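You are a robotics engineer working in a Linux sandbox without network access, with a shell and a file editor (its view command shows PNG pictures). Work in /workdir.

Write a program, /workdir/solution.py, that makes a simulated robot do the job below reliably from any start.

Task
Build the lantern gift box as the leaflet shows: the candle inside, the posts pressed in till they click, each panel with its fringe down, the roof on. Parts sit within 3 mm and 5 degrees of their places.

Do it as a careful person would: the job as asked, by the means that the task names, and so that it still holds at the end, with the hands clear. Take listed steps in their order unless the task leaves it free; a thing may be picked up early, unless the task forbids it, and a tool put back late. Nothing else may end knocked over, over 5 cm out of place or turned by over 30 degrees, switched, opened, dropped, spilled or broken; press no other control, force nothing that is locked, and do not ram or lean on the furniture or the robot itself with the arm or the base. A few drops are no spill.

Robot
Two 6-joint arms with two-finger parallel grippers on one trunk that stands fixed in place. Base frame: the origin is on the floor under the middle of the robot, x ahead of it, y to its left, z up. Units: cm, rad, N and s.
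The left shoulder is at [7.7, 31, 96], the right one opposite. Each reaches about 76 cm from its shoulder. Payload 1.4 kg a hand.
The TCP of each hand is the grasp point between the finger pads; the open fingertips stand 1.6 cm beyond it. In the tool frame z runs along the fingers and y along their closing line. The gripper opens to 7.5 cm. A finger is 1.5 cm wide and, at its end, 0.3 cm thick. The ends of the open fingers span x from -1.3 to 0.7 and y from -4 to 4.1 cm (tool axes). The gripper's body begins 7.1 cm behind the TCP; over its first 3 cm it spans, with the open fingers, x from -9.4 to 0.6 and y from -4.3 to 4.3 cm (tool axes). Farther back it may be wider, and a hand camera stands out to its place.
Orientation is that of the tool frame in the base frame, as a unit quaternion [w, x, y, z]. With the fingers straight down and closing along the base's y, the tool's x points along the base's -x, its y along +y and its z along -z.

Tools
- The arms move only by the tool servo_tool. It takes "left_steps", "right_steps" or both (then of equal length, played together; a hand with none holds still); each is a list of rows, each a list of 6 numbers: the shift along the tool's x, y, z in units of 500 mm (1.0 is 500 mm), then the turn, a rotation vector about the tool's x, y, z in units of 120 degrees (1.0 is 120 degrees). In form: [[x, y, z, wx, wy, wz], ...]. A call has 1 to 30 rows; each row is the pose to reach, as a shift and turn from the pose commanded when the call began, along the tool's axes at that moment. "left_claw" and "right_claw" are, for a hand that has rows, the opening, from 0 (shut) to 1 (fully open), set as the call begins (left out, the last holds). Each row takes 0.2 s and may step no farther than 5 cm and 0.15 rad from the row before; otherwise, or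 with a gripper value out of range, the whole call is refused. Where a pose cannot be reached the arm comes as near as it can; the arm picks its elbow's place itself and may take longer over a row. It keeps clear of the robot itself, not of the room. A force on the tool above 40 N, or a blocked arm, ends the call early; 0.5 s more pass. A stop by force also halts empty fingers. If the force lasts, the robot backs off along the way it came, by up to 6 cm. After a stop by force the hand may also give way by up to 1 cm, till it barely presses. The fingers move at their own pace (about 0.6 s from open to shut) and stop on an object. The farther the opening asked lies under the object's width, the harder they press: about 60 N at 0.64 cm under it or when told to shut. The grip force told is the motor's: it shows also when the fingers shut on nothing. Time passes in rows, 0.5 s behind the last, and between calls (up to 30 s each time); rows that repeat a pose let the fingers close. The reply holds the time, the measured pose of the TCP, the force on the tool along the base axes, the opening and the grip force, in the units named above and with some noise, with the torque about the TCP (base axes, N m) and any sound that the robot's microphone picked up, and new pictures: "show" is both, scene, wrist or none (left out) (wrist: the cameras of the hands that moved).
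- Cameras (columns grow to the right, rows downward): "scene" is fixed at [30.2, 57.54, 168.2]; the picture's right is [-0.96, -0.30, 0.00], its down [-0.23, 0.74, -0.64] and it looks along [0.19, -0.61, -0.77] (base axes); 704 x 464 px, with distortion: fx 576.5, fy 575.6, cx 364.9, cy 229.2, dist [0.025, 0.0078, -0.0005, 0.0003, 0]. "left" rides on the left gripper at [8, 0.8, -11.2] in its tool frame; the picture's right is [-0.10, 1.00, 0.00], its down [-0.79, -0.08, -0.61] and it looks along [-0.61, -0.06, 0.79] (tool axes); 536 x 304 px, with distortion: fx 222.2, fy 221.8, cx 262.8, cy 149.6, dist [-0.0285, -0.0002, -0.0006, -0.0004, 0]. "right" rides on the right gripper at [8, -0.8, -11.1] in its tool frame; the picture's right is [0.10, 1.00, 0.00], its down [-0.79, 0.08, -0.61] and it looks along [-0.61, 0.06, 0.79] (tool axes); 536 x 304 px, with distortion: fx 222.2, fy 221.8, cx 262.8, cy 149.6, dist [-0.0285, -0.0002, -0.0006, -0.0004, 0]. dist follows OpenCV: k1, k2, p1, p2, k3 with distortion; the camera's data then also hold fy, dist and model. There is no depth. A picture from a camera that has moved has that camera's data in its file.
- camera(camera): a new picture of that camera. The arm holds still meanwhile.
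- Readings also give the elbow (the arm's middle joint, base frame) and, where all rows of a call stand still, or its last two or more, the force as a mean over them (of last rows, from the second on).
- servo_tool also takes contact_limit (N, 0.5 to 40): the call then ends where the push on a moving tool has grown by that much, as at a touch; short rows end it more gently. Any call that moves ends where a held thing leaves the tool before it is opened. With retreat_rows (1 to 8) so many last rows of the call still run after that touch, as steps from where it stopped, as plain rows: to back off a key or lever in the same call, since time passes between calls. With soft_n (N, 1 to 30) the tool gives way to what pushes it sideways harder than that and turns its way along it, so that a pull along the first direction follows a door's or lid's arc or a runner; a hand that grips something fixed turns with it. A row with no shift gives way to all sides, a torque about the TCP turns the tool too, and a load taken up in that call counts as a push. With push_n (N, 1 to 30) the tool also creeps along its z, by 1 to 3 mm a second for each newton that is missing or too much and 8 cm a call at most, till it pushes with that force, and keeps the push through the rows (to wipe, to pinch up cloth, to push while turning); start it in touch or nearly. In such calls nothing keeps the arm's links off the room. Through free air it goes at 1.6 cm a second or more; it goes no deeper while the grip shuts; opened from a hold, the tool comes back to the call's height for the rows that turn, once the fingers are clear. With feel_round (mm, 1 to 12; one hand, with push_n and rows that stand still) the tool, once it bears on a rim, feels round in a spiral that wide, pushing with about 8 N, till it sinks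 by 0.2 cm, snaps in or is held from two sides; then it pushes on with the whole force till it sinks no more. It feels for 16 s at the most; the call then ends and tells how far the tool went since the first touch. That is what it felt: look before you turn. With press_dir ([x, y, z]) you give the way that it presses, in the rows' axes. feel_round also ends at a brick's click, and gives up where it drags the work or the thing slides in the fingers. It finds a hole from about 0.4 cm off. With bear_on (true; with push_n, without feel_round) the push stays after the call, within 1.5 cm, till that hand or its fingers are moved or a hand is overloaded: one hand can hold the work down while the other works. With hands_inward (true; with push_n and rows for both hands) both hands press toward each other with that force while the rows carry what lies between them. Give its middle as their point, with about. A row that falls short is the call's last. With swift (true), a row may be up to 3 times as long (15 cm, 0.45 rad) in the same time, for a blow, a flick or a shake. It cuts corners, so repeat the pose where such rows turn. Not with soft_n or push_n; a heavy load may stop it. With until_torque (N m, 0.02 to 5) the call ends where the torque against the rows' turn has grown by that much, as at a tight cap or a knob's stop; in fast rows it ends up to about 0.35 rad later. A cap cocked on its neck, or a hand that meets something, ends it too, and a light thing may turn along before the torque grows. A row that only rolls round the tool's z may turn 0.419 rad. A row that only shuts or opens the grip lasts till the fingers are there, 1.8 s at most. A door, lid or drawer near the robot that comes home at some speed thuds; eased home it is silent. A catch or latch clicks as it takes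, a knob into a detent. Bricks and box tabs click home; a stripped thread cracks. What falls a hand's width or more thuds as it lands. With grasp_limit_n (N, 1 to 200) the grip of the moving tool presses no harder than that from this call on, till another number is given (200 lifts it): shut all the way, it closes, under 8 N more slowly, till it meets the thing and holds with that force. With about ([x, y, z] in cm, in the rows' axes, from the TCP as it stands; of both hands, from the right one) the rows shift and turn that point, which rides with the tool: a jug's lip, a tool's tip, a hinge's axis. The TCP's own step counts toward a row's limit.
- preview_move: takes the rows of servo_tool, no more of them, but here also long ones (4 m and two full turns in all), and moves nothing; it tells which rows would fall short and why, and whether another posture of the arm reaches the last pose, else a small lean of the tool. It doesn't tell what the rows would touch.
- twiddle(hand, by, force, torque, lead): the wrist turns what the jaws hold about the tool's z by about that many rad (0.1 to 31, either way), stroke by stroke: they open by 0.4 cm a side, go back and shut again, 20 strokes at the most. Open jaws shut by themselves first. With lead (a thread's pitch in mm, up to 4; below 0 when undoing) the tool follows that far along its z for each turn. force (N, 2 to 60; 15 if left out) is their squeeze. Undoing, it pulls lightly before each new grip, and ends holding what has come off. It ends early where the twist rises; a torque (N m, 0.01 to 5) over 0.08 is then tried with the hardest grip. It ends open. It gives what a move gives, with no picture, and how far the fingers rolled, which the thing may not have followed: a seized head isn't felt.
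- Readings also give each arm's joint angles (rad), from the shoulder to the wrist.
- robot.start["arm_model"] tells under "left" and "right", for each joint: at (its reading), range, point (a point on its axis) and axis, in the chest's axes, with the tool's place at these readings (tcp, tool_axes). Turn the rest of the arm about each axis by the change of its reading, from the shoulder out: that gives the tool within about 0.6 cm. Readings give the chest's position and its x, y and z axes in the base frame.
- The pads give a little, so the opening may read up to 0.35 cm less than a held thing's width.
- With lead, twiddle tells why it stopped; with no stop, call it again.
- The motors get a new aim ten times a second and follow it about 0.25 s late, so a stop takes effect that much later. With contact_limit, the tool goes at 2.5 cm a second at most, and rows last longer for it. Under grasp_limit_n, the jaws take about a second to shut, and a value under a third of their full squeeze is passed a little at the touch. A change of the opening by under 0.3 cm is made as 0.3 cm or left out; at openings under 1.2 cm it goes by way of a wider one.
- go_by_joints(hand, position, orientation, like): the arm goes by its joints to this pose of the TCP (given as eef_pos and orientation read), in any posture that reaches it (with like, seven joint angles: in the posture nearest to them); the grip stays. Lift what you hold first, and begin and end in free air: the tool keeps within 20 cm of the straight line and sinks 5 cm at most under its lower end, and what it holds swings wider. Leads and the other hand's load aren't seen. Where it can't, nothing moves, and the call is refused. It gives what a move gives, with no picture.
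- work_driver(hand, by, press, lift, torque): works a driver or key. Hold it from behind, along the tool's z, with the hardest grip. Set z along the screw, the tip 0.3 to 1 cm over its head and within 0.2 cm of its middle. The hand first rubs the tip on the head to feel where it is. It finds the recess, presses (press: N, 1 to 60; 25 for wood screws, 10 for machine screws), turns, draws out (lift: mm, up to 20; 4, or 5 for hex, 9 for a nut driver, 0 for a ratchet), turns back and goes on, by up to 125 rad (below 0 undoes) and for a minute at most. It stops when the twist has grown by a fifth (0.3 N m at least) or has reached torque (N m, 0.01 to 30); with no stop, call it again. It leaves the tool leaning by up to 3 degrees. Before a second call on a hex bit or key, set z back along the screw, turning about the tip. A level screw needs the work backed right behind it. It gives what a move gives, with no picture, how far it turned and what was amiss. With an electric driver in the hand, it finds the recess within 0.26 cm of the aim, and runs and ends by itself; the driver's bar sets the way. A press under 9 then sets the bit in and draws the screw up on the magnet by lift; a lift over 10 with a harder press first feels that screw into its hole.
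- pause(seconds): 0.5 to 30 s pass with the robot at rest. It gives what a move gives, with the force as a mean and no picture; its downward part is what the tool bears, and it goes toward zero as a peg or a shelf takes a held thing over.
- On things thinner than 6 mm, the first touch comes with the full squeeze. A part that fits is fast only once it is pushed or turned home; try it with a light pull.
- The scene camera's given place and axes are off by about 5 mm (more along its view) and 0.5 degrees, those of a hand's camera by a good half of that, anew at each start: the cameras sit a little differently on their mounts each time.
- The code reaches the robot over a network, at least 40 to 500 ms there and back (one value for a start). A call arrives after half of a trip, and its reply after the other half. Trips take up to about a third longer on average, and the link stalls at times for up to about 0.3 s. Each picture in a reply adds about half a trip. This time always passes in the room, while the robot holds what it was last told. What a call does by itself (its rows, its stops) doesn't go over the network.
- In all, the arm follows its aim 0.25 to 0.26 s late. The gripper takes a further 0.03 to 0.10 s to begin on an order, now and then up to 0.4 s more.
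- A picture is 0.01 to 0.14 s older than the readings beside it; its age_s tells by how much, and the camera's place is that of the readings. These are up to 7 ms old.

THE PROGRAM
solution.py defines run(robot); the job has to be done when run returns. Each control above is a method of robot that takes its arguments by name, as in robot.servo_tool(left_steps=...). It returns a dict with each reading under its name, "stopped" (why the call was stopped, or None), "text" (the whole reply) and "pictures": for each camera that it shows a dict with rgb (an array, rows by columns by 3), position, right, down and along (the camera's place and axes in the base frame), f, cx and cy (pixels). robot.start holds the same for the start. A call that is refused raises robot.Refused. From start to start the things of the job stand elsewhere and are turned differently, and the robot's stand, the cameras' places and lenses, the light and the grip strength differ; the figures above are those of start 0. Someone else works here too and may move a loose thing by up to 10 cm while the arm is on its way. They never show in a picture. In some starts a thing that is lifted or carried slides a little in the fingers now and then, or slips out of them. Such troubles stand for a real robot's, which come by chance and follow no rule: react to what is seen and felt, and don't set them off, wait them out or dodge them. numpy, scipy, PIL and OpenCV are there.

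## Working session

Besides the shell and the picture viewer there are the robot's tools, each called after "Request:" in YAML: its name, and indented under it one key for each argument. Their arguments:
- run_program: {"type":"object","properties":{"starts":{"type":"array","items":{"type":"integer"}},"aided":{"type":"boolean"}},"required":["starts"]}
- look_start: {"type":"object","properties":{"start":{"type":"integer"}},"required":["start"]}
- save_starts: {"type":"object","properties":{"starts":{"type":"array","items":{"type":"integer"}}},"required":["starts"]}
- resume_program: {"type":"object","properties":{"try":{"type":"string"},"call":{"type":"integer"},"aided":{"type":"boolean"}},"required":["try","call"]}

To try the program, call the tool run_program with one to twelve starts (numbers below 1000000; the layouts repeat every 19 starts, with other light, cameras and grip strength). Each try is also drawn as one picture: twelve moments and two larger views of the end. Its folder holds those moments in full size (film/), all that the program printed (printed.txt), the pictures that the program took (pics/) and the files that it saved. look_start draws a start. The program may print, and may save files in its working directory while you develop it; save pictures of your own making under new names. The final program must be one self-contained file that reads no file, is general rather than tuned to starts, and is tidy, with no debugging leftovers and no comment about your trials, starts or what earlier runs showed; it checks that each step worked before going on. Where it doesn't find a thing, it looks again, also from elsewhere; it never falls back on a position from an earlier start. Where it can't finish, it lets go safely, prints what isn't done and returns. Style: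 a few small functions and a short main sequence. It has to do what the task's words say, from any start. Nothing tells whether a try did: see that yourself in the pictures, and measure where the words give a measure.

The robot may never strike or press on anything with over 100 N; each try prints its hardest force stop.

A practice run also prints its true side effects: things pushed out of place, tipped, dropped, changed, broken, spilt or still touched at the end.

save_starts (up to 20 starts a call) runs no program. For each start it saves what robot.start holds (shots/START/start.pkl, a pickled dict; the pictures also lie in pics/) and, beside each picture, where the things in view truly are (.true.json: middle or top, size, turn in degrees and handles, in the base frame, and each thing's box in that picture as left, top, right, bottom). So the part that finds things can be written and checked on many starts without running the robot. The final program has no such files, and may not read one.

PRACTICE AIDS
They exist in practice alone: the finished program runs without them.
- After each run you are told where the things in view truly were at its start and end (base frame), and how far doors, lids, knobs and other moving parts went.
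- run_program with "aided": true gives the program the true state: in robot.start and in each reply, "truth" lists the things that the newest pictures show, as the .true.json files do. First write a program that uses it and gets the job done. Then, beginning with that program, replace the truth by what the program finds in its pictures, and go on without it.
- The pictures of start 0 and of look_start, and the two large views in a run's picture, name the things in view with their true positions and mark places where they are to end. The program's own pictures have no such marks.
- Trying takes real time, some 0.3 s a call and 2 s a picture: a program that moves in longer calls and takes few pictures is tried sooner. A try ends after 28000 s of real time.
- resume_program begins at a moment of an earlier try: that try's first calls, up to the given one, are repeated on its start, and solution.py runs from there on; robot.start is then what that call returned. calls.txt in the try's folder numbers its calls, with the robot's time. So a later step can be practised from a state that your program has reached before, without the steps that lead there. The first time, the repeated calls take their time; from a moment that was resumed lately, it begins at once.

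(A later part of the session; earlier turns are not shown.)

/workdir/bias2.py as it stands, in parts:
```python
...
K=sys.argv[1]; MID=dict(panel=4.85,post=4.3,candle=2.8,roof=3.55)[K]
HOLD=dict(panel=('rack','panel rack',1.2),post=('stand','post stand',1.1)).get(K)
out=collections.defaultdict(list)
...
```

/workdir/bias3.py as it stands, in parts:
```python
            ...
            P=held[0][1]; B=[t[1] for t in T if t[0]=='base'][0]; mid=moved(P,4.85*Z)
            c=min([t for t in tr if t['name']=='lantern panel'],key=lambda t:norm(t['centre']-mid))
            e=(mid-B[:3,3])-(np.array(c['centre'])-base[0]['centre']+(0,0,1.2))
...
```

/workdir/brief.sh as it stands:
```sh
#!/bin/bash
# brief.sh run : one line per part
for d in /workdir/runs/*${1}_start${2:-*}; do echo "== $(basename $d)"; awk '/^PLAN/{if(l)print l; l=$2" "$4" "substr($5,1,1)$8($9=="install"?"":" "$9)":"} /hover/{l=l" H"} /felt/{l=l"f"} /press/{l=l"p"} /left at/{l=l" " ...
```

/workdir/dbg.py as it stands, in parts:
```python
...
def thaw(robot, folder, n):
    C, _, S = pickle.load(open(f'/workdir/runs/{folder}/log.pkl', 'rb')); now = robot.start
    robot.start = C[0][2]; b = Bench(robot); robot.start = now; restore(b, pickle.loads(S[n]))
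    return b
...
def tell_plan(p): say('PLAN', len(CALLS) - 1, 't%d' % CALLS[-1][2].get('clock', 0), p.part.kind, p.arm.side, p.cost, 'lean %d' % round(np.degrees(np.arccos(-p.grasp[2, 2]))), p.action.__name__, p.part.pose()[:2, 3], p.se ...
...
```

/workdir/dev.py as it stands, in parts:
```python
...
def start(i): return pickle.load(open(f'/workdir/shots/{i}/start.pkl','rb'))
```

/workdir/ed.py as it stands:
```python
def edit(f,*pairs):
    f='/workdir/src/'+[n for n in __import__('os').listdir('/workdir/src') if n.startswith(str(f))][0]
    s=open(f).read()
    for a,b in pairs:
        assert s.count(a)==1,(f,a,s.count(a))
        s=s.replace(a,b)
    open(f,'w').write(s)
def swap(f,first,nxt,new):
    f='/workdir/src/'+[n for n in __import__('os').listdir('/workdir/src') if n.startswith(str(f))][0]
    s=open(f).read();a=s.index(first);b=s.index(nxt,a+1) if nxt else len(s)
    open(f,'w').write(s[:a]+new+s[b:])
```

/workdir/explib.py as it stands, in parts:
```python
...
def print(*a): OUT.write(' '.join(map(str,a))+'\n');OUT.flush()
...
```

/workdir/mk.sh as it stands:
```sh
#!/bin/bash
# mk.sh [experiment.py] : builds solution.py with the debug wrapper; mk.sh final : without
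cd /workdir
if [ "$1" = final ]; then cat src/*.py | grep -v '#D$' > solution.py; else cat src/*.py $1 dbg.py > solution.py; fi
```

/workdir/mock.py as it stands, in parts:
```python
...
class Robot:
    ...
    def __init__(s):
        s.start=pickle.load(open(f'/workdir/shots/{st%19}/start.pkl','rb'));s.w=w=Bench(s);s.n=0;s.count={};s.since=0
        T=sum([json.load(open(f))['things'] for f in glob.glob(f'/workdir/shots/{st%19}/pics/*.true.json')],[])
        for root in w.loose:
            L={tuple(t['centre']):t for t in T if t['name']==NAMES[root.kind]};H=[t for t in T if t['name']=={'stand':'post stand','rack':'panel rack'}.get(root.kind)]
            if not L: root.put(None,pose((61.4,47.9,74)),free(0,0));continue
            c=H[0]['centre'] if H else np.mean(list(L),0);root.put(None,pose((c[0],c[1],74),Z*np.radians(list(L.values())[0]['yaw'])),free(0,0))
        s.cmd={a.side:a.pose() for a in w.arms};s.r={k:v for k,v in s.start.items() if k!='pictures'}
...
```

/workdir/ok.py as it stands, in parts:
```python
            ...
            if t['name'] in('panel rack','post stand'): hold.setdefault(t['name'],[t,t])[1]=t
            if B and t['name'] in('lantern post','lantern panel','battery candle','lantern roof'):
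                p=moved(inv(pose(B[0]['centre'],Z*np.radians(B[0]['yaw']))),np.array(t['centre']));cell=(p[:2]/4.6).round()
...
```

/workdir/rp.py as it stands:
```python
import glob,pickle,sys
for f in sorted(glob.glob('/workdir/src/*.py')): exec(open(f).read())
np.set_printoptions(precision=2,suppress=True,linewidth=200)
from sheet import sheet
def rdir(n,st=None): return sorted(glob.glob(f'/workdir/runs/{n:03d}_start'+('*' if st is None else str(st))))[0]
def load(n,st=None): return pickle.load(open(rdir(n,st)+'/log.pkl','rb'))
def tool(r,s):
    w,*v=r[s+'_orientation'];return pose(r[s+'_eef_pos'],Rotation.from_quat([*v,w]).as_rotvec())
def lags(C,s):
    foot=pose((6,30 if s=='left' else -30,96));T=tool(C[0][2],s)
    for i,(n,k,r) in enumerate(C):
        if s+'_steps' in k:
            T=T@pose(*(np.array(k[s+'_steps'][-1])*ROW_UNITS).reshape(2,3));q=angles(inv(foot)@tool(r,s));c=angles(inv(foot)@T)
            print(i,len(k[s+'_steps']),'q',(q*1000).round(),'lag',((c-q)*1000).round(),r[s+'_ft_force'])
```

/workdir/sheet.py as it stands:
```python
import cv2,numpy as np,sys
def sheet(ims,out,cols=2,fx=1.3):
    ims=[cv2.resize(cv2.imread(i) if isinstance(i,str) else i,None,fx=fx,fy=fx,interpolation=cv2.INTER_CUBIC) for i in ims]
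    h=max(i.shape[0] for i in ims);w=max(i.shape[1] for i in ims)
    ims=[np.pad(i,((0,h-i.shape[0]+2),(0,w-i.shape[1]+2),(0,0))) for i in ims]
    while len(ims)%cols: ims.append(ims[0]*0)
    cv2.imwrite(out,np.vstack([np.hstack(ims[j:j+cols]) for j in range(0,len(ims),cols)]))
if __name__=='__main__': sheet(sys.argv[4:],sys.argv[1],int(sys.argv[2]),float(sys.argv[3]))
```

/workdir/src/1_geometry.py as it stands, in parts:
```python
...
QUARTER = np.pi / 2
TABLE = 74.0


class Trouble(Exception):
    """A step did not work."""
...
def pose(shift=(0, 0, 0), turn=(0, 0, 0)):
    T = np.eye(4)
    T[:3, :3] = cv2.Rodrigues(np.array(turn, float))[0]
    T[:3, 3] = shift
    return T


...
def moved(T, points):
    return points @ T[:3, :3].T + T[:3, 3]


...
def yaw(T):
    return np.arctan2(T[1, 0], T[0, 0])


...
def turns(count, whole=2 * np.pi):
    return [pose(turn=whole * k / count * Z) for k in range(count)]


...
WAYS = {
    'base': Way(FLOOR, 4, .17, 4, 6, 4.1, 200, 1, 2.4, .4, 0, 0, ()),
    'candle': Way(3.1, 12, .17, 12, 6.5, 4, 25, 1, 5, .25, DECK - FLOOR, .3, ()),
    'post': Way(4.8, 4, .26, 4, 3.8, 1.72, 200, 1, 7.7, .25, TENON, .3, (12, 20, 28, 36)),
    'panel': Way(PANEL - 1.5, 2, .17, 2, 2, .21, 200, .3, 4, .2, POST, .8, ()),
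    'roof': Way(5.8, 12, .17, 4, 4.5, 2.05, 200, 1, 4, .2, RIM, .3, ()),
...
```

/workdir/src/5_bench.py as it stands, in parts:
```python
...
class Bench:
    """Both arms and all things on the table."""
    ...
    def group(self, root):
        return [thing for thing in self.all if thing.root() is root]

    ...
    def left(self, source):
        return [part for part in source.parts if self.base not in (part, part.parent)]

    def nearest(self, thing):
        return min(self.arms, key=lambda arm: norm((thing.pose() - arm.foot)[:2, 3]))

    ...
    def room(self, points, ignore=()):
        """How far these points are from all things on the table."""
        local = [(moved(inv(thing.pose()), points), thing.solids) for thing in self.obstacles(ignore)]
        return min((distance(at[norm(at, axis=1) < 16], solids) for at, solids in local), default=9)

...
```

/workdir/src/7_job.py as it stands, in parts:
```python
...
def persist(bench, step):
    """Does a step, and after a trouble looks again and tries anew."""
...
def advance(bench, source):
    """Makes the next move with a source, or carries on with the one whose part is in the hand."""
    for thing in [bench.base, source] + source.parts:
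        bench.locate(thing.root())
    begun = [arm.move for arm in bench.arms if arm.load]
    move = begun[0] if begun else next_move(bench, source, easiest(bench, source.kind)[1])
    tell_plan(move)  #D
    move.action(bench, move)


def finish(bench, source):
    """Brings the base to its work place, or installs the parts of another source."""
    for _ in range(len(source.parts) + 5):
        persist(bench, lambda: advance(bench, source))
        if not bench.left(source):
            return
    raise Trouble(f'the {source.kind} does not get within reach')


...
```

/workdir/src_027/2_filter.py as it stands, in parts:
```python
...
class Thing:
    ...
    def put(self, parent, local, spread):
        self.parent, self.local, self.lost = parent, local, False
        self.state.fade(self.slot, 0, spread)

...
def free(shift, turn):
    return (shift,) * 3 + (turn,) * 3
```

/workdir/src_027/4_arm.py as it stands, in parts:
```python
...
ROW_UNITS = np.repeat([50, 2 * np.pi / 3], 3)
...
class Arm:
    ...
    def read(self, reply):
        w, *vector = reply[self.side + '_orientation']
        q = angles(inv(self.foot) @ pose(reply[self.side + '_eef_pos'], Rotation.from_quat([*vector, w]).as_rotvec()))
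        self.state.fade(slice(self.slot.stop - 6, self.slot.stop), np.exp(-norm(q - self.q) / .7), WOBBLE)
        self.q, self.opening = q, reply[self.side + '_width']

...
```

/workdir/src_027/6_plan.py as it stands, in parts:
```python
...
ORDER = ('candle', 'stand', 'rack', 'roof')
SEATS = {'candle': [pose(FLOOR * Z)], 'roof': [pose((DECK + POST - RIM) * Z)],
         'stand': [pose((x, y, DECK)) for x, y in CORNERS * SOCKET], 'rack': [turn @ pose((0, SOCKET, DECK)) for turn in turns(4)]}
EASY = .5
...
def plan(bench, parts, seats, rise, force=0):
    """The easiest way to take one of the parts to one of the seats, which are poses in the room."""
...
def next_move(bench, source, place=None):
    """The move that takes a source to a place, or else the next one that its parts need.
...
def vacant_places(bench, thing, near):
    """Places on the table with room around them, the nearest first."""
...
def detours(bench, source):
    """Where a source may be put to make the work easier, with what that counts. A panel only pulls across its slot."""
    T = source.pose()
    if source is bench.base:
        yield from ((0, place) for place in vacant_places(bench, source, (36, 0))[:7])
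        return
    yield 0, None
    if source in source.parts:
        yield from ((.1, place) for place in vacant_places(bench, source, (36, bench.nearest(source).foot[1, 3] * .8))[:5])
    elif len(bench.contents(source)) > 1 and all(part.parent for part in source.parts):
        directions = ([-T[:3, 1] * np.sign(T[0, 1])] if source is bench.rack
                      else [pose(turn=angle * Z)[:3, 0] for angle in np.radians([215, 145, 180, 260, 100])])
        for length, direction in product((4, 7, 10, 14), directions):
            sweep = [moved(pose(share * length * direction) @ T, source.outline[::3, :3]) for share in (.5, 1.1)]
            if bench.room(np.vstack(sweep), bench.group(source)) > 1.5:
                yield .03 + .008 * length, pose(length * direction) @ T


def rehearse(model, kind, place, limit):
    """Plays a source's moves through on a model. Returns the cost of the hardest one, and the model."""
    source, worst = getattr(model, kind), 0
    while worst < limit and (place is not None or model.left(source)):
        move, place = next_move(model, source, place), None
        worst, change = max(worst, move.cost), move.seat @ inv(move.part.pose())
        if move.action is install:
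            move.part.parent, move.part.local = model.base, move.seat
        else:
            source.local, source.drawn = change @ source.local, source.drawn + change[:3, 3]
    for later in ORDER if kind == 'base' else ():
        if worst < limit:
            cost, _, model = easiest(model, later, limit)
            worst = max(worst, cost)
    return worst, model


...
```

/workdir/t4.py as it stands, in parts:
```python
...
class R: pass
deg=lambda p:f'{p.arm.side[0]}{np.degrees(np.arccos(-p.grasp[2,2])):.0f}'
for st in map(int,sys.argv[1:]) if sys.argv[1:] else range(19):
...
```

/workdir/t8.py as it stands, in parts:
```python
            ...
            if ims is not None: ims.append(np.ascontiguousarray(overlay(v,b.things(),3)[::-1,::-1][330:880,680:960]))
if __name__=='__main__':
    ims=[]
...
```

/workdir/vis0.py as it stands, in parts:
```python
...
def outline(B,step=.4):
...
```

View /workdir/v/a.png

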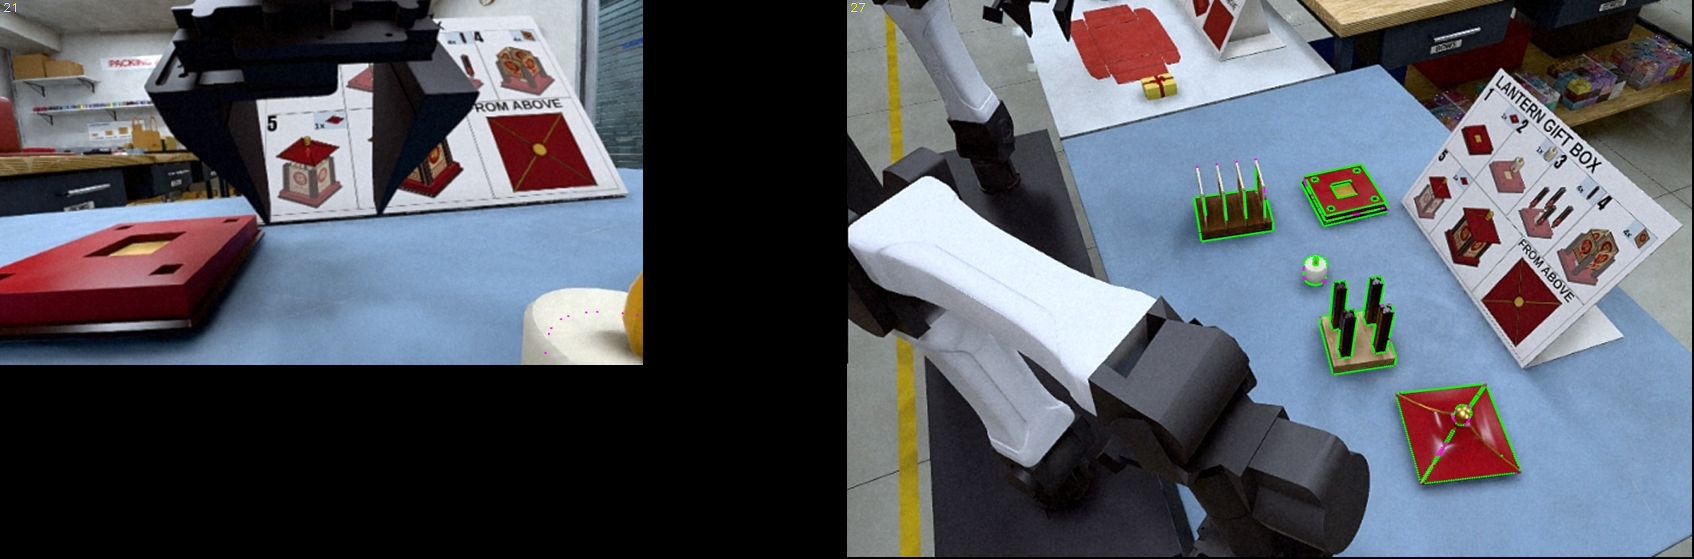

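```bash
cd /workdir && sed -n 8,24p runs/028_start170/out.txt | cut -c1-130; python3 - <<'EOF'
exec(open('/workdir/rp.py').read())
C,S,_=load(28,170); S={s[0]:s for s in S}
for i in range(17,42):
    n,k,r=C[i]
    if 'left_eef_pos' not in r: continue
    tr=r.get('truth') or []; tr=tr.get('things',[]) if isinstance(tr,dict) else tr
    T=tool(r,'right')
    print(i,len(k.get('right_steps',[])),r['right_eef_pos'],'lean %.0f'%np.degrees(np.arccos(-T[2,2])),r['right_ft_force'],r['right_width'],[(t['centre'],t['yaw'],t['tilt']) for t in tr if t['name']=='lantern base'],S[i][1][:3,3] if i in S else '')
EOF
```

```text
PLAN 16 t42 base right 0.15 lean 50 carry [67.9  -7.16] [34.5  0. ]
  look 19 r ba0.71
  settle 20 x1 0.23
  look 21 r ba0.83
  look 23 r ba0.64
TROUBLE the base is not between the fingers
  look 27 r ba0.95
PLAN 27 t66 base right 0.32 lean 60 carry [68.88 -7.2 ] [34.5  0. ]
  look 30 r ba0.71
  settle 31 x1 0.16
  look 32 r ba0.64
  look 34 r ba0.74
  took base 4.07 [ 0.8  -0.05  0.08 -2.24  1.48 -1.9 ]
    trials [0.51 0.56]
  look 38 r ba0.51 held [ 0.    0.    0.02 -0.25  0.04 -0.18]
  settle 43 x3 0.56
  look 47 r ba0.83 ra0.88
17 1 [36.03, -10.59, 97.57] lean 24 [1.0, -0.4, 0.2] 6.0 [([68.0, -7.3, 75.2], -85.0, 0)] 
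18 28 [65.95, -2.38, 80.3] lean 54 [6.3, 2.8, -1.5] 6.0 [([68.0, -7.3, 75.2], -85.0, 0)] 
19 1 [65.91, -2.55, 80.14] lean 54 [0.6, 1.4, 0.5] 6.0 [([68.0, -7.3, 75.2], -85.0, 0)] [52.41 -4.95 79.62]
20 7 [66.92, -2.31, 80.83] lean 54 [-0.3, 0.6, -0.7] 6.0 [([68.0, -7.3, 75.2], -85.0, 0)] 
21 1 [66.9, -2.3, 80.79] lean 54 [-0.4, -0.1, 0.4] 6.0 [([68.0, -7.3, 75.2], -85.0, 0)] [53.44 -4.66 80.3 ]
22 4 [67.8, -2.06, 78.66] lean 56 [-4.2, -1.6, 3.0] 6.0 [([68.0, -7.3, 75.2], -85.0, 0)] 
23 1 [67.8, -2.05, 78.69] lean 56 [-2.3, -0.8, 2.3] 6.0 [([68.0, -7.3, 75.2], -85.0, 0)] [54.38 -4.48 77.67]
24 2 [68.03, -2.06, 78.86] lean 57 [6.2, 3.7, -1.5] 6.0 [([68.0, -7.3, 75.2], -85.0, 0)] 
25 1 [67.96, -2.02, 78.82] lean 56 [0.0, 0.0, 1.1] 7.49 [([68.0, -7.3, 75.2], -85.0, 0)] 
26 7 [67.85, -2.18, 86.8] lean 56 [0.0, 0.1, -1.3] 7.49 [([68.0, -7.3, 75.2], -85.0, 0)] 
27 1 [67.83, -2.16, 86.75] lean 55 [-0.3, -0.3, -1.5] 7.49 [([68.0, -7.3, 75.2], -85.0, 0)] [54.38 -4.56 85.72]
28 1 [67.86, -2.17, 86.79] lean 56 [-0.5, 0.1, -0.5] 6.0 [([68.0, -7.3, 75.2], -85.0, 0)] 
29 8 [66.74, -2.65, 80.55] lean 63 [-4.4, -2.9, 1.1] 6.0 [([68.0, -7.3, 75.2], -85.0, 0)] 
30 1 [66.72, -2.6, 80.6] lean 63 [0.7, -0.4, 0.2] 6.0 [([68.0, -7.3, 75.2], -85.0, 0)] [53.65 -5.03 77.55]
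31 7 [66.68, -2.33, 80.68] lean 64 [-0.3, 0.2, 0.0] 6.0 [([68.0, -7.3, 75.2], -85.0, 0)] 
32 1 [66.68, -2.33, 80.68] lean 64 [-0.6, 0.7, 0.7] 6.0 [([68.0, -7.3, 75.2], -85.0, 0)] [53.62 -4.65 77.52]
33 3 [66.99, -2.18, 78.62] lean 65 [-7.7, -3.3, 7.7] 6.0 [([68.0, -7.3, 75.2], -85.0, 0)] 
34 1 [66.98, -2.16, 78.66] lean 65 [-3.5, -1.2, 6.0] 6.0 [([68.0, -7.3, 75.2], -85.0, 0)] [53.99 -4.51 75.24]
35 2 [67.01, -2.18, 78.71] lean 65 [-6.1, -2.7, 2.9] 6.0 [([68.0, -7.3, 75.2], -85.0, 0)] 
36 1 [67.03, -2.25, 78.78] lean 65 [-0.2, 0.0, 1.6] 4.07 [([68.0, -7.0, 75.2], -85.0, 0)] 
37 2 [66.47, -2.41, 78.93] lean 63 [1.9, 1.0, -2.9] 4.07 [([67.3, -7.2, 75.2], -86.0, 0)] 
38 1 [66.46, -2.41, 78.9] lean 63 [1.2, 1.4, -2.2] 4.07 [([67.3, -7.2, 75.2], -86.0, 0)] [53.21 -4.82 76.11]
39 30 [28.52, -1.36, 80.96] lean 61 [0.3, 1.7, -1.1] 4.07 [([33.2, -2.1, 77.1], -2.0, 5)] 
40 1 [28.44, -1.34, 79.56] lean 61 [-0.3, 0.0, -1.9] 4.07 [([33.1, -2.1, 75.8], -2.0, 4)] 
41 7 [28.8, -0.81, 78.92] lean 62 [-1.0, 0.4, 0.9] 4.07 [([33.6, -1.5, 75.4], -2.0, 1)] 
```

```bash
cd /workdir && cat > t13.py <<'EOF'
# how often can a thing that was moved by up to 10 cm not be taken?
exec(open('rp.py').read())
import json
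NAMES = dict(base='lantern base', stand='lantern post', rack='lantern panel', roof='lantern roof', candle='battery candle')
class R: pass
def bench(st):
    r=R();r.start=pickle.load(open(f'shots/{st%19}/start.pkl','rb'));b=Bench(r)
    T=sum([json.load(open(f))['things'] for f in glob.glob(f'shots/{st%19}/pics/*.true.json')],[])
    for root in b.loose:
        L={tuple(t['centre']):t for t in T if t['name']==NAMES[root.kind]}
        H=[t for t in T if t['name']=={'stand':'post stand','rack':'panel rack'}.get(root.kind)]
        if not L: root.put(None,pose((61.4,47.9,74)),free(0,0));continue
        c=H[0]['centre'] if H else np.mean(list(L),0);root.put(None,pose((c[0],c[1],74),Z*np.radians(list(L.values())[0]['yaw'])),free(0,0))
    return b
if __name__=='__main__':
  kind=sys.argv[1]; rng=np.random.default_rng(0); n=0; bad=[]
  for st in range(19):
    b=bench(st); t=getattr(b,kind); home=t.local
    if kind!='base': b.base.local=pose((35,0,74))
    if kind=='roof':
        for p,s in zip(b.posts+b.panels,SEATS['stand']+SEATS['rack']): p.parent,p.local=b.base,s
    for k in range(int(sys.argv[2])):
        a=rng.uniform(0,7); t.local=pose(rng.uniform(5,10)*np.array([np.cos(a),np.sin(a),0]))@home@pose(turn=rng.normal()*.07*Z)
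        P=moved(t.local,t.outline[:,:3])
        if b.room(P,[t])<1 or P[:,0].max()>76 or P[:,0].min()<25: continue
        n+=1
        try:
            seat=pose((35,0,74)) if kind=='base' else b.base.pose()@SEATS[kind][0]
            if kind=='base' : b.base.local=t.local
            try: p=plan(b,[t],[seat@u for u in turns(WAYS[kind].symmetry)],2.5)
            except Trouble:
                for place in vacant_places(b,t,(36,0 if kind=='base' else b.nearest(t).foot[1,3]*.8))[:5]:
                    with suppress(Trouble): p=next_move(b,t,place);break
                else: raise
        except Trouble: bad.append((st,t.local[:2,3].round(),round(np.degrees(yaw(t.local))%90)))
  print(kind,n,len(bad),*bad)
EOF
(python3 t13.py base 30 > /tmp/a.txt & (python3 t13.py candle 12; python3 t13.py roof 12) > /tmp/b.txt; wait); cat /tmp/a.txt /tmp/b.txt | sed 's/array//g' | cut -c1-1500
```

```text
base 276 6 (9, ([65., 13.]), 84) (9, ([66., 15.]), 88) (9, ([66., 12.]), 87) (18, ([ 66., -13.]), 2) (18, ([ 68., -14.]), 1) (18, ([ 65., -15.]), 5)
candle 181 3 (0, ([63., 19.]), 17) (13, ([56., 23.]), 24) (14, ([65., 30.]), 43)
roof 174 0
```

```bash
cd /workdir && python3 - <<'EOF'
from ed import *
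swap(6,'def rehearse',None,'''def model_of(bench):
    return deepcopy(bench, {id(bench.robot): None})


def pretend(model, kind, place):
    """Makes a source's next move on a model. Returns its cost."""
    source = getattr(model, kind)
    move = next_move(model, source, place)
    change = move.seat @ inv(move.part.pose())
    if move.action is install:
        move.part.parent, move.part.local = model.base, move.seat
    else:
        source.local, source.drawn = change @ source.local, source.drawn + change[:3, 3]
    return move.cost


def rehearse(model, kind, place, limit):
    """Plays a source's moves through on a model. Returns the cost of the hardest one, and the model."""
    worst = 0
    while worst < limit and (place is not None or model.left(getattr(model, kind))):
        worst, place = max(worst, pretend(model, kind, place)), None
    for later in ORDER if kind == 'base' else ():
        if worst < limit:
            cost, _, model = easiest(model, later, limit)
            worst = max(worst, cost)
    return worst, model


def easiest(bench, kind, limit=np.inf):
    """The first detour that makes the work easy, or else the best one: its cost, its place and the model after it."""
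    best = None
    for extra, place in detours(bench, getattr(bench, kind)):
        with suppress(Trouble):
            cost, model = rehearse(model_of(bench), kind, place, limit - extra)
            if cost + extra < limit:
                best, limit = (cost + extra, place, model), cost + extra - .04
        if limit < EASY:
            break
    if not best:
        raise Trouble(f'the {kind} is out of reach')
    return best


def choose(bench, source):
    """The next move with a source, or else one that takes another thing out of its way."""
    with suppress(Trouble):
        return next_move(bench, source, easiest(bench, source.kind)[1])
    others = [thing for thing in bench.loose if thing is not source and bench.left(thing)]
    for other in sorted(others, key=lambda thing: norm((thing.pose() - source.pose())[:3, 3])):
        for _, place in list(detours(bench, other))[1:]:
            with suppress(Trouble):
                model = model_of(bench)
                pretend(model, other.kind, place)
                easiest(model, source.kind)
                return next_move(bench, other, place)
    raise Trouble(f'the {source.kind} is out of reach')
''')
edit(6,("""            sweep = [moved(pose(share * length * direction) @ T, source.outline[::3, :3]) for share in (.5, 1.1)]
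            if bench.room(np.vstack(sweep), bench.group(source)) > 1.5:
""","""            sweep = np.vstack([moved(pose(share * length * direction) @ T, source.outline[::3, :3]) for share in (.5, 1.1)])
            if sweep[:, 0].min() > TABLE_EDGE and bench.room(sweep, bench.group(source)) > 1.5:
"""))
edit(1,("TABLE = 74.0\n","TABLE, TABLE_EDGE = 74.0, 25.0\n"))
edit(7,("""    move = begun[0] if begun else next_move(bench, source, easiest(bench, source.kind)[1])
    tell_plan(move)  #D
    move.action(bench, move)
""","""    move = begun[0] if begun else choose(bench, source)
    tell_plan(move)  #D
    move.action(bench, move)
    return move.part
"""),('''"""Makes the next move with a source, or carries on with the one whose part is in the hand."""''','''"""Makes the next move for a source, or carries on with the one that is begun. Returns the part that it took."""'''),
("""        persist(bench, lambda: advance(bench, source))
        if not bench.left(source):
""","""        if persist(bench, lambda: advance(bench, source)) in source.parts and not bench.left(source):
"""))
EOF
cat > t14.py <<'EOF'
# whole plan after a thing was moved: t14.py layout kind x y yaw ...
__name__='x'; exec(open('t13.py').read())
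import time
deg=lambda p:f'{p.arm.side[0]}{np.degrees(np.arccos(-p.grasp[2,2])):.0f}'
def whole(b,kinds):
    out=[]
    try:
        for kind in kinds:
            src=getattr(b,kind);out+=['|']
            for _ in range(9):
                p=choose(b,src);s=p.part.root()
                if p.action is install: p.part.put(b.base,p.seat,free(0,0));out.append(deg(p)+'!'*int(p.cost>.6))
                else:
                    ch=p.seat@inv(p.part.pose());s.put(None,ch@s.pose(),free(0,0));s.drawn=s.drawn+ch[:3,3]
                    out.append(f'D{s.kind[:2]}{ch[:2,3].round().astype(int)}{deg(p)}' if p.action is drag else f'C{s.kind[:2]}{p.seat[:2,3].astype(int)}{deg(p)}')
                if p.part in src.parts and not b.left(src): break
    except Trouble as x: out.append('FAIL '+str(x))
    return out
a=sys.argv[1:]
for i in range(0,len(a),5):
    st,kind,x,y,w=a[i:i+5]; b=bench(int(st)); t0=time.time(); getattr(b,kind).local=pose((float(x),float(y),74),np.radians(float(w))*Z)
    if kind!='base': b.base.local=pose((35,0,74))
    print(a[i:i+5],*whole(b,('base',)*(kind=='base')+ORDER),'%.0fs'%(time.time()-t0),flush=True)
EOF
(python3 t14.py 9 base 66.8 13.2 84 9 base 66 15 88 0 candle 63 19 0 13 candle 56 23 0 > /tmp/a.txt &  python3 t14.py 18 base 66 -13 2 18 base 68 -14 1 18 base 65 -15 5 14 candle 65 30 0 > /tmp/b.txt; wait); cat /tmp/a.txt /tmp/b.txt
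```

```text
['9', 'base', '66.8', '13.2', '84'] | Dra[-4  1]l10 Cba[36  0]l40 | r20 | r15 r15 r20 r20 | l10 l15 l15 Dra[2 0]l10 l10 | r20 33s
['9', 'base', '66', '15', '88'] | Dra[-4  1]l10 Cba[36  0]l40 | r20 | r15 r15 r20 r20 | l10 l15 l15 Dra[2 0]l10 l10 | r20 17s
['0', 'candle', '63', '19', '0'] | Dra[-3  2]l10 Cca[34 25]l35 l10 | r15 r15 r20 r20 | l10 l10 l15 Dra[ 2 -1]l10 l15 | r15 33s
['13', 'candle', '56', '23', '0'] | Cca[33 28]l5 l10 | Dst[-11  -8]r50 r20 r25 r30! Dst[10  7]r45 r45 | l10 l10 l15 l15 | r10 50s
['18', 'base', '66', '-13', '2'] | Cca[ 36 -24]r10 Cba[34  0]r45 | r10 | r15 r15 r15 r15 | l10 l15 l20 l30 | r30 23s
['18', 'base', '68', '-14', '1'] | Cca[ 36 -24]r10 Cba[34  0]r50 | r10 | r15 r15 r15 r15 | l10 l15 l20 l30 | r30 23s
['18', 'base', '65', '-15', '5'] | Cca[ 36 -24]r10 Cba[34  0]r40 | r10 | r15 r15 r15 r15 | l10 l15 l20 l30 | r30 24s
['14', 'candle', '65', '30', '0'] | Dra[-4  2]l10 Cca[36 24]l35 l10 | Dst[-3  2]r20 r15 r20 r25 Dst[ 2 -1]r15 r15 | l10 l10 l15 Dra[ 2 -1]l10 l15 | r10 32s
```

```bash
cd /workdir && cat > e.py <<'EOF'

RESUME = [('028_start161', 28)]
def thawed(robot):
    import pickle
    for folder, n in RESUME:
        if abs(pickle.load(open(f'/workdir/runs/{folder}/log.pkl', 'rb'))[0][n - 2][2]['clock'] - robot.start.get('clock', 0)) < 30: break
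    global Bench
    Bench = _Bench
    return thaw(robot, folder, n)
def build(bench):
    for kind in ('base', *ORDER):
        if kind == 'base' or bench.left(getattr(bench, kind)): finish(bench, getattr(bench, kind))
_run0 = run
def run(robot):
    global Bench, _Bench
    _Bench, Bench = Bench, thawed
    _run0(robot)
EOF
./mk.sh && python3 mock.py 9 2>&1 | tail -2 | cut -c1-400; ./mk.sh e.py; cat runs/028_start161/calls.txt | tail -5 | cut -c1-150
```

```text
16 base l45 carry|35 candle r20 install|58 post r15 install|79 post r20 install|100 post r15 install|121 post r15 install|142 panel l15 install|165 panel l10 install|185 panel l10 install|205 panel l15 install|225 roof r20 install|
9 [] installed 10 calls 249
24 73.3 s servo_tool
25 80.5 s servo_tool
26 82.8 s servo_tool
27 83.2 s camera
28 92.1 s camera
```

Request:
resume_program:
  try: "028_start161"
  call: 26
  aided: true

```text
start 161: the program ran to its end; ended at 748 s after 289 calls; force stops 0; side effects: none; picture: runs/029_start161/film.png
truly, at the start (base frame, cm): lantern base middle [63.8, 5.4, 75.2], turned -92.0 degrees; battery candle middle [52.0, -4.0, 76.8], turned 85.0 degrees; lantern panel middle [38.8, 17.8, 79.6], turned -102.0 degrees; lantern panel middle [42.5, 17.0, 79.6], turned -102.0 degrees; lantern panel middle [46.1, 16.2, 79.6], turned -102.0 degrees; lantern panel middle [49.7, 15.5, 79.6], turned -102.0 degrees; lantern roof middle [57.1, -39.7, 77.5], turned 73.0 degrees; lantern post middle [49.8, -16.4, 80.5], turned -104.0 degrees; lantern post middle [55.3, -17.8, 80.5], turned -104.0 degrees; lantern post middle [48.4, -21.8, 80.5], turned -104.0 degrees; lantern post middle [53.9, -23.2, 80.5], turned -104.0 degrees; yellow gift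 soap middle [44.0, 66.5, 75.6], turned 0.0 degrees; panel rack middle [44.3, 16.6, 75.2], turned -102.0 degrees; red gift tray right inner wall middle [42.0, 76.7, 74.1], turned to 0.0 degrees (shut 90.0, open 0.0)
truly, at the end (base frame, cm): lantern base middle [35.9, 1.1, 75.2], turned -90.0 degrees; battery candle middle [36.0, 1.2, 78.5], turned 142.0 degrees; lantern panel middle [35.9, 5.7, 81.2], turned 0.0 degrees; lantern panel middle [31.4, 1.1, 81.2], turned -90.0 degrees; lantern panel middle [35.9, -3.5, 81.2], turned 0.0 degrees; lantern panel middle [40.6, 1.1, 81.2], turned -90.0 degrees; lantern roof middle [36.0, 1.1, 89.1], turned -180.0 degrees; lantern post middle [40.5, 5.7, 80.7], turned -90.0 degrees; lantern post middle [31.4, -3.5, 80.7], turned 0.0 degrees; lantern post middle [31.3, 5.7, 80.7], turned 0.0 degrees; lantern post middle [40.6, -3.5, 80.7], turned -90.0 degrees; yellow gift soap middle [44.0, 66.5, 75.6], turned 0.0 degrees; red gift tray right front ear middle [32.4, 82.0, 74.1], turned to 0.0 degrees (shut 90.0, open 0.0); red gift tray right inner wall middle [42.0, 76.7, 74.1], turned to 0.0 degrees (shut 90.0, open 0.0); red gift tray right wall top middle [42.0, 79.5, 74.1], turned to 0.0 degrees (shut 90.0, open 0.0); red gift tray right outer wall middle [42.0, 82.3, 74.1], turned to 0.0 degrees (shut 90.0, open 0.0)
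truly, parts that move: red gift tray right inner wall turns from 90 (shut) to 0 (open) degrees: 0 at the start, 0 to 0 on the way, 0 at the end; red gift tray right front ear turns from 90 (shut) to 0 (open) degrees: 0 at the start, 0 to 0 on the way, 0 at the end; red gift tray right wall top turns from 90 (shut) to 0 (open) degrees: 0 at the start, 0 to 0 on the way, 0 at the end; red gift tray right outer wall turns from 90 (shut) to 0 (open) degrees: 0 at the start, 0 to 0 on the way, 0 at the end
```

```bash
cd /workdir && ./brief.sh 029 | cut -c1-500; cat ok.py; python3 ok.py 28 | cut -c1-170; python3 ok.py 29 | cut -c1-170; cp -r src src_029
```

```text
== 029_start161
0 panel l10 drag:|14 base l40 carry:|33 candle r20: H 0.90|58 post r15: Hp 0.87|88 post r20: Hf 0.91|110 post r15: Hf 0.99|130 post r20: Hp 1.00|154 panel l10: H 0.94|182 panel l15: H 1.00|203 panel l15: H 0.97|227 panel l10 drag:|240 panel l10: H 0.94|260 roof r20: H 0.88|calls 290 clock None cpu 73.69|
# ok.py RUN : from the truth of an aided run, every part's last seen place in the base's frame
exec(open('rp.py').read())
for d in sorted(glob.glob(f'runs/{int(sys.argv[1]):03d}_start*')):
    C=pickle.load(open(d+'/log.pkl','rb'))[0];seen={};hold={}
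    for n,k,r in C:
        T=r.get('truth') or [];T=T.get('things',[]) if isinstance(T,dict) else T
        B=[t for t in T if t['name']=='lantern base']
        for t in T:
            if t['name'] in('panel rack','post stand'): hold.setdefault(t['name'],[t,t])[1]=t
            if B and t['name'] in('lantern post','lantern panel','battery candle','lantern roof'):
                p=moved(inv(pose(B[0]['centre'],Z*np.radians(B[0]['yaw']))),np.array(t['centre']));cell=(p[:2]/4.6).round()
                if abs(p[:2]).max()<5.5 and p[2]<dict(post=6.5,panel=7,candle=4.5,roof=15)[t['name'].split()[1]]:
                    seen[t['name'].split()[1],*cell]=(norm(np.r_[p[:2]-cell*4.6,p[2]-dict(post=5.5,panel=6,candle=3.3,roof=13.9)[t['name'].split()[1]]]),t['tilt'])
    print(d[5:],len(seen),'worst %.2f cm tilt %d'%tuple(np.max(list(seen.values()),0)),*['%s %.1fcm %d°'%(k[6:] if k[1]=='a' else k[5:],norm(np.subtract(a['centre'],b['centre'])),b['yaw']-a['yaw']) for k,(a,b) in hold.items()])
028_start153 10 worst 0.20 cm tilt 0 stand 0.4cm -1° rack 2.5cm 0°
028_start156 10 worst 0.14 cm tilt 0 rack 0.2cm 1° stand 0.4cm 0°
028_start158 10 worst 0.14 cm tilt 0 rack 0.2cm 1° stand 0.5cm -1°
028_start160 10 worst 0.10 cm tilt 0 rack 0.1cm 0° stand 0.6cm 0°
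029_start161 10 worst 0.14 cm tilt 0 rack 2.4cm 0° stand 0.6cm 0°Traceback (most recent call last):
  File "/workdir/ok.py", line 14, in <module>
    print(d[5:],len(seen),'worst %.2f cm tilt %d'%tuple(np.max(list(seen.values()),0)),*['%s %.1fcm %d°'%(k[6:] if k[1]=='a' else k[5:],norm(np.subtract(a['centre'],b['centre'])),b['yaw']-a['yaw']) for k,(a,b) in hold.items()])
                                                        ~~~~~~^^^^^^^^^^^^^^^^^^^^^^^
    return _wrapreduction(a, np.maximum, 'max', axis, None, out,
                          keepdims=keepdims, initial=initial, where=where)
    return ufunc.reduce(obj, axis, dtype, out, **passkwargs)
           ~~~~~~~~~~~~^^^^^^^^^^^^^^^^^^^^^^^^^^^^^^^^^^^^^
ValueError: zero-size array to reduction operation maximum which has no identity
```

View /workdir/runs/029_start161/film.png

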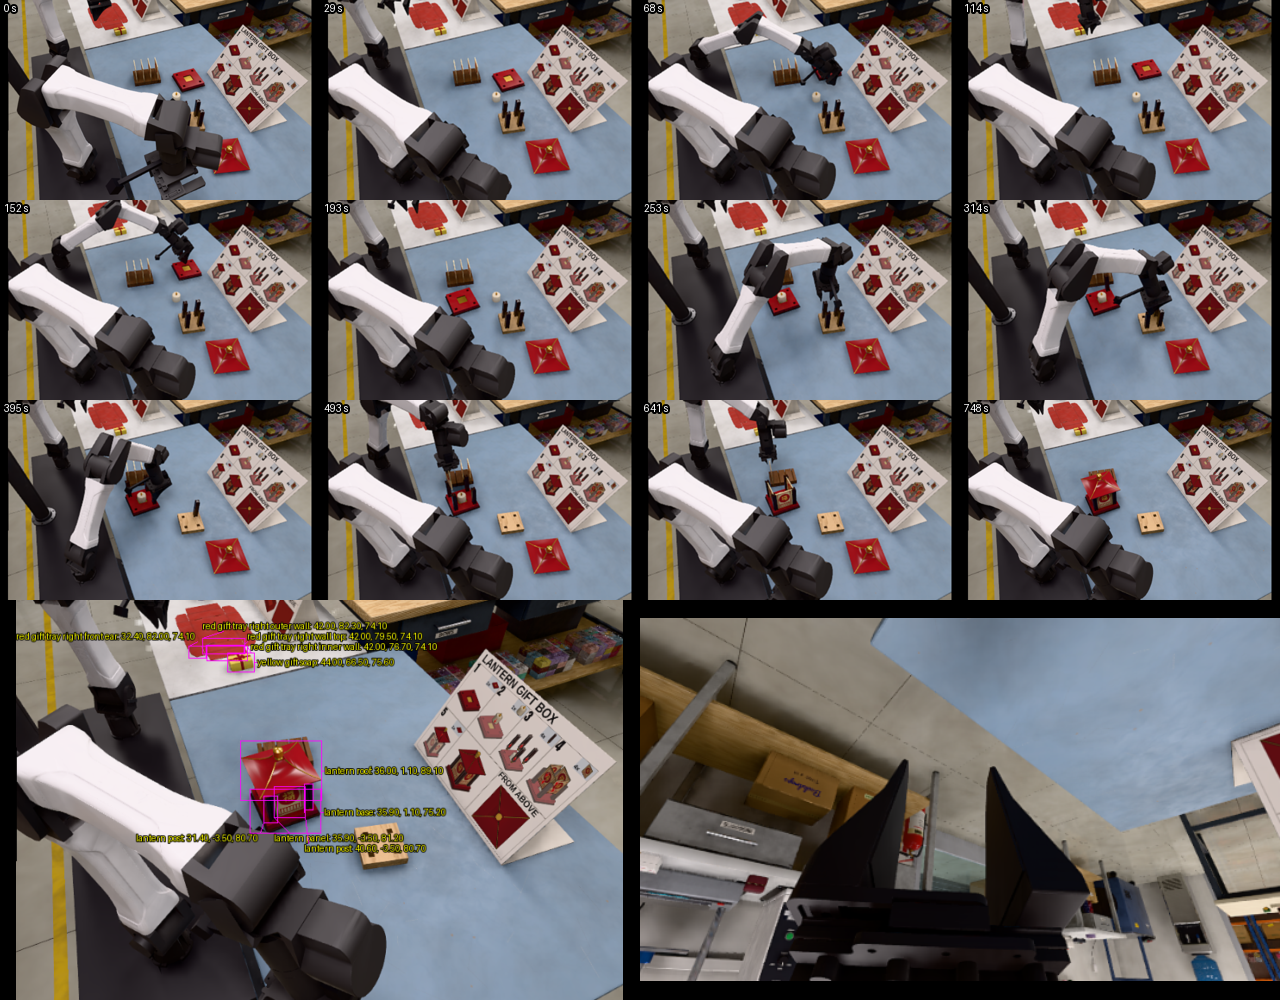

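```bash
cd /workdir && cat mock.py
```

```text
# mock.py layout [event ...] : flow test of solution.py on an ideal kinematic world. events: drop:KIND:NTH:CALLS_AFTER  move:KIND:CALL:dx:dy
import sys,os,json,glob,pickle,runpy,copy
exec(open('/workdir/rp.py').read().replace('from sheet import sheet',''))
say=lambda *a:None
st=int(sys.argv[1]);EV=[a.split(':') for a in sys.argv[2:]]
NAMES = dict(base='lantern base', stand='lantern post', rack='lantern panel', roof='lantern roof', candle='battery candle')
class Robot:
    class Refused(Exception):pass
    def __init__(s):
        s.start=pickle.load(open(f'/workdir/shots/{st%19}/start.pkl','rb'));s.w=w=Bench(s);s.n=0;s.count={};s.since=0
        T=sum([json.load(open(f))['things'] for f in glob.glob(f'/workdir/shots/{st%19}/pics/*.true.json')],[])
        for root in w.loose:
            L={tuple(t['centre']):t for t in T if t['name']==NAMES[root.kind]};H=[t for t in T if t['name']=={'stand':'post stand','rack':'panel rack'}.get(root.kind)]
            if not L: root.put(None,pose((61.4,47.9,74)),free(0,0));continue
            c=H[0]['centre'] if H else np.mean(list(L),0);root.put(None,pose((c[0],c[1],74),Z*np.radians(list(L.values())[0]['yaw'])),free(0,0))
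        s.cmd={a.side:a.pose() for a in w.arms};s.r={k:v for k,v in s.start.items() if k!='pictures'}
    def picture(s,name):
        p=dict(s.start['pictures'][name]);cam=s.w.camera if name=='scene' else [a for a in s.w.arms if a.side==name][0].camera
        v=View(p,cam,[]);h,wd=p['rgb'].shape[:2];px=np.stack(np.meshgrid(np.arange(wd),np.arange(h)),-1).reshape(-1,2).astype(float)
        key='_rays'+name;T=cam.pose()
        if not hasattr(s,key): setattr(s,key,v.rays(px)@T[:3,:3])
        _,c=cast(T[:3,3],getattr(s,key)@T[:3,:3].T,[(t.solids,t.pose()) for t in s.w.all]+[(hand_solids(a.opening,0),a.pose()) for a in s.w.arms])
        p.update(rgb=(cv2.GaussianBlur(TINT[c].reshape(h,wd,3),(0,0),.7)*255).astype(np.uint8),position=T[:3,3],right=T[:3,0],down=T[:3,1],along=T[:3,2]);return p
    def camera(s,camera): s.n+=1;return dict(stopped=None,text='',pictures={camera:s.picture(camera)})
    def seat(s,part,T):
        k={'post':'stand','panel':'rack'}.get(part.kind,part.kind)
        for S in SEATS.get(k,[]):
            if norm((s.w.base.pose()@S-T)[:2,3])<.6: return s.w.base,S
        for holder,S in s.homes:
            if holder.parts[0].kind==part.kind and norm((holder.pose()@S-T)[:2,3])<.6: return holder,S
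        return None,pose((*T[:2,3],74+1.25*(part.kind=='post')),yaw(T)*Z)
    def release(s,a):
        part=a.load;h,S=s.seat(part,part.pose());part.put(h,S,free(0,0));a.load=None
    def servo_tool(s,show=None,**k):
        s.n+=1;w=s.w;a=[a for a in w.arms if a.side+'_steps' in k][0];rows=np.array(k[a.side+'_steps'],float)*ROW_UNITS;r=dict(s.r,stopped=None,text='',clock=s.n)
        if not hasattr(s,'homes'): s.homes=[(p.parent,p.local) for p in w.posts+w.panels]
        d=np.diff(np.vstack([np.zeros(6),rows]),axis=0);assert len(rows)<=30 and norm(d[:,:3],axis=1).max()<5 and norm(d[:,3:],axis=1).max()<.16,'row too long'
        claw=k.get(a.side+'_claw')
        if claw is not None:
            assert 0<=claw<=1
            if a.load and claw: s.release(a)
            a.opening=claw*7.5
            if not claw:
                for t in w.all:
                    if t.kind in WAYS and (norm(moved(t.pose(),WAYS[t.kind].grip*Z)-a.pose()[:3,3])<(1.5 if t.kind!='base' else 5.5)) and not a.load and (t.kind!='base' or a.pose()[2,3]<78.5):
                        s.holder=t.parent if t.parent is not w.base else None;t.put(a,inv(a.pose())@t.pose(),free(0,0));a.load=t;a.opening=WAYS[t.kind].width;s.z0=t.pose()[2,3]
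                        s.count[t.kind]=s.count.get(t.kind,0)+1;s.since=s.n
        c0=s.cmd[a.side]
        for row in rows:
            s.cmd[a.side]=T=c0@pose(row[:3],row[3:]);before=a.load and a.load.pose();a.q=a.solve(T)
            if a.load:
                P=a.load.pose()
                if s.holder and P[2,3]<s.z0+.5 and norm((P-before)[:2,3])>.15: s.holder.local=pose((P-before)[:3,3]*(1,1,0))@s.holder.local
                if P[2,3]>s.z0+2: s.holder=None
                h,S=s.seat(a.load,P);S=h.pose()@S if h else S
                if 'feel_round' in k: a.q=a.solve(raised(T,S[2,3]-P[2,3]));s.cmd[a.side]=a.pose();r['heard']='snap'
                elif P[2,3]<S[2,3]:
                    a.q=a.solve(raised(T,S[2,3]-P[2,3]))
                    if a.load.kind=='post' and P[2,3]<S[2,3]-.5: r['heard']='snap'
        for e in EV:
            if e[0]=='drop' and a.load and a.load.kind==e[1] and s.count[e[1]]==int(e[2]) and s.n==s.since+int(e[3]):
                s.release(a);a.opening=0;r['stopped']='the held thing left the tool; the commanded pose is now the measured one';s.cmd[a.side]=a.pose()
            if e[0]=='move' and s.n==int(e[2]): t=getattr(w,e[1]);t.local=pose((float(e[3]),float(e[4]),0))@t.local
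        T=a.pose();q=Rotation.from_matrix(T[:3,:3]).as_quat();new={a.side+'_eef_pos':T[:3,3],a.side+'_orientation':[q[3],*q[:3]],a.side+'_width':a.opening};s.r.update(new);r.update(new)
        if show: r['pictures']={a.side:s.picture(a.side)}
        return r
d=f'/tmp/mock{st}';os.makedirs(d,exist_ok=True);os.system(f'rm -f {d}/*');os.chdir(d)
R=Robot();runpy.run_path('/workdir/solution.py')['run'](R)
print(st,EV,'installed',len(R.w.contents(R.w.base)),'calls',R.n)
if os.path.exists('out.txt'): os.system("grep -E 'PLAN|TROUBLE' out.txt | awk '/^PLAN/{printf \"%s %s %s%s %s|\",$2,$4,substr($5,1,1),$8,$9} /^TRO/{printf \"%s|\",$0}'; echo")
```

```bash
cd /workdir && python3 - <<'EOF'
exec(open('rp.py').read())
M=[];D=[];F=[];st={}
for d in sorted(glob.glob('runs/02[1789]_start*')):
    C=pickle.load(open(d+'/log.pkl','rb'))[0]
    for i,(n,k,r) in enumerate(C):
        for s in('left','right'):
            if s+'_steps' in k:
                R=np.array(k[s+'_steps'])*ROW_UNITS; M.append((norm(R[:,3:],axis=1).max(),d,i)); D.append(norm(np.diff(R[:,3:],axis=0,prepend=0),axis=1).max()); F.append((norm(r[s+'_ft_force']),d,i))
        if r.get('stopped'): key=r['stopped'].split(':')[-1].split(';')[0][:70]; st[key]=st.get(key,0)+1
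        if 'reach' in r['text']: key='REACH '+d[5:]+' '+str(i); st[key]=1
print(sorted(M)[-4:],max(D)); print(sorted(F)[-4:]); print(st)
EOF
```

```text
[(np.float64(2.7254550522630003), 'runs/027_start121', 200), (np.float64(2.8946688214181586), 'runs/028_start168', 99), (np.float64(3.0870215622517505), 'runs/021_start97', 645), (np.float64(3.1407359526882335), 'runs/021_start97', 638)] 6.165824344538048
[(np.float64(22.409596158788762), 'runs/021_start100', 739), (np.float64(22.41383501322342), 'runs/021_start100', 740), (np.float64(23.050596521565335), 'runs/021_start100', 589), (np.float64(24.15967715016076), 'runs/021_start100', 588)]
{' the held thing left the tool': 6, ' it sank and bears again, or is held from two sides': 90, ' the force on the tool changed by as much as was asked': 36, 'REACH 021_start97 635': 1, 'REACH 021_start97 640': 1, 'REACH 021_start97 642': 1, 'REACH 021_start97 647': 1, 'REACH 027_start128 359': 1, 'REACH 027_start128 360': 1}
```

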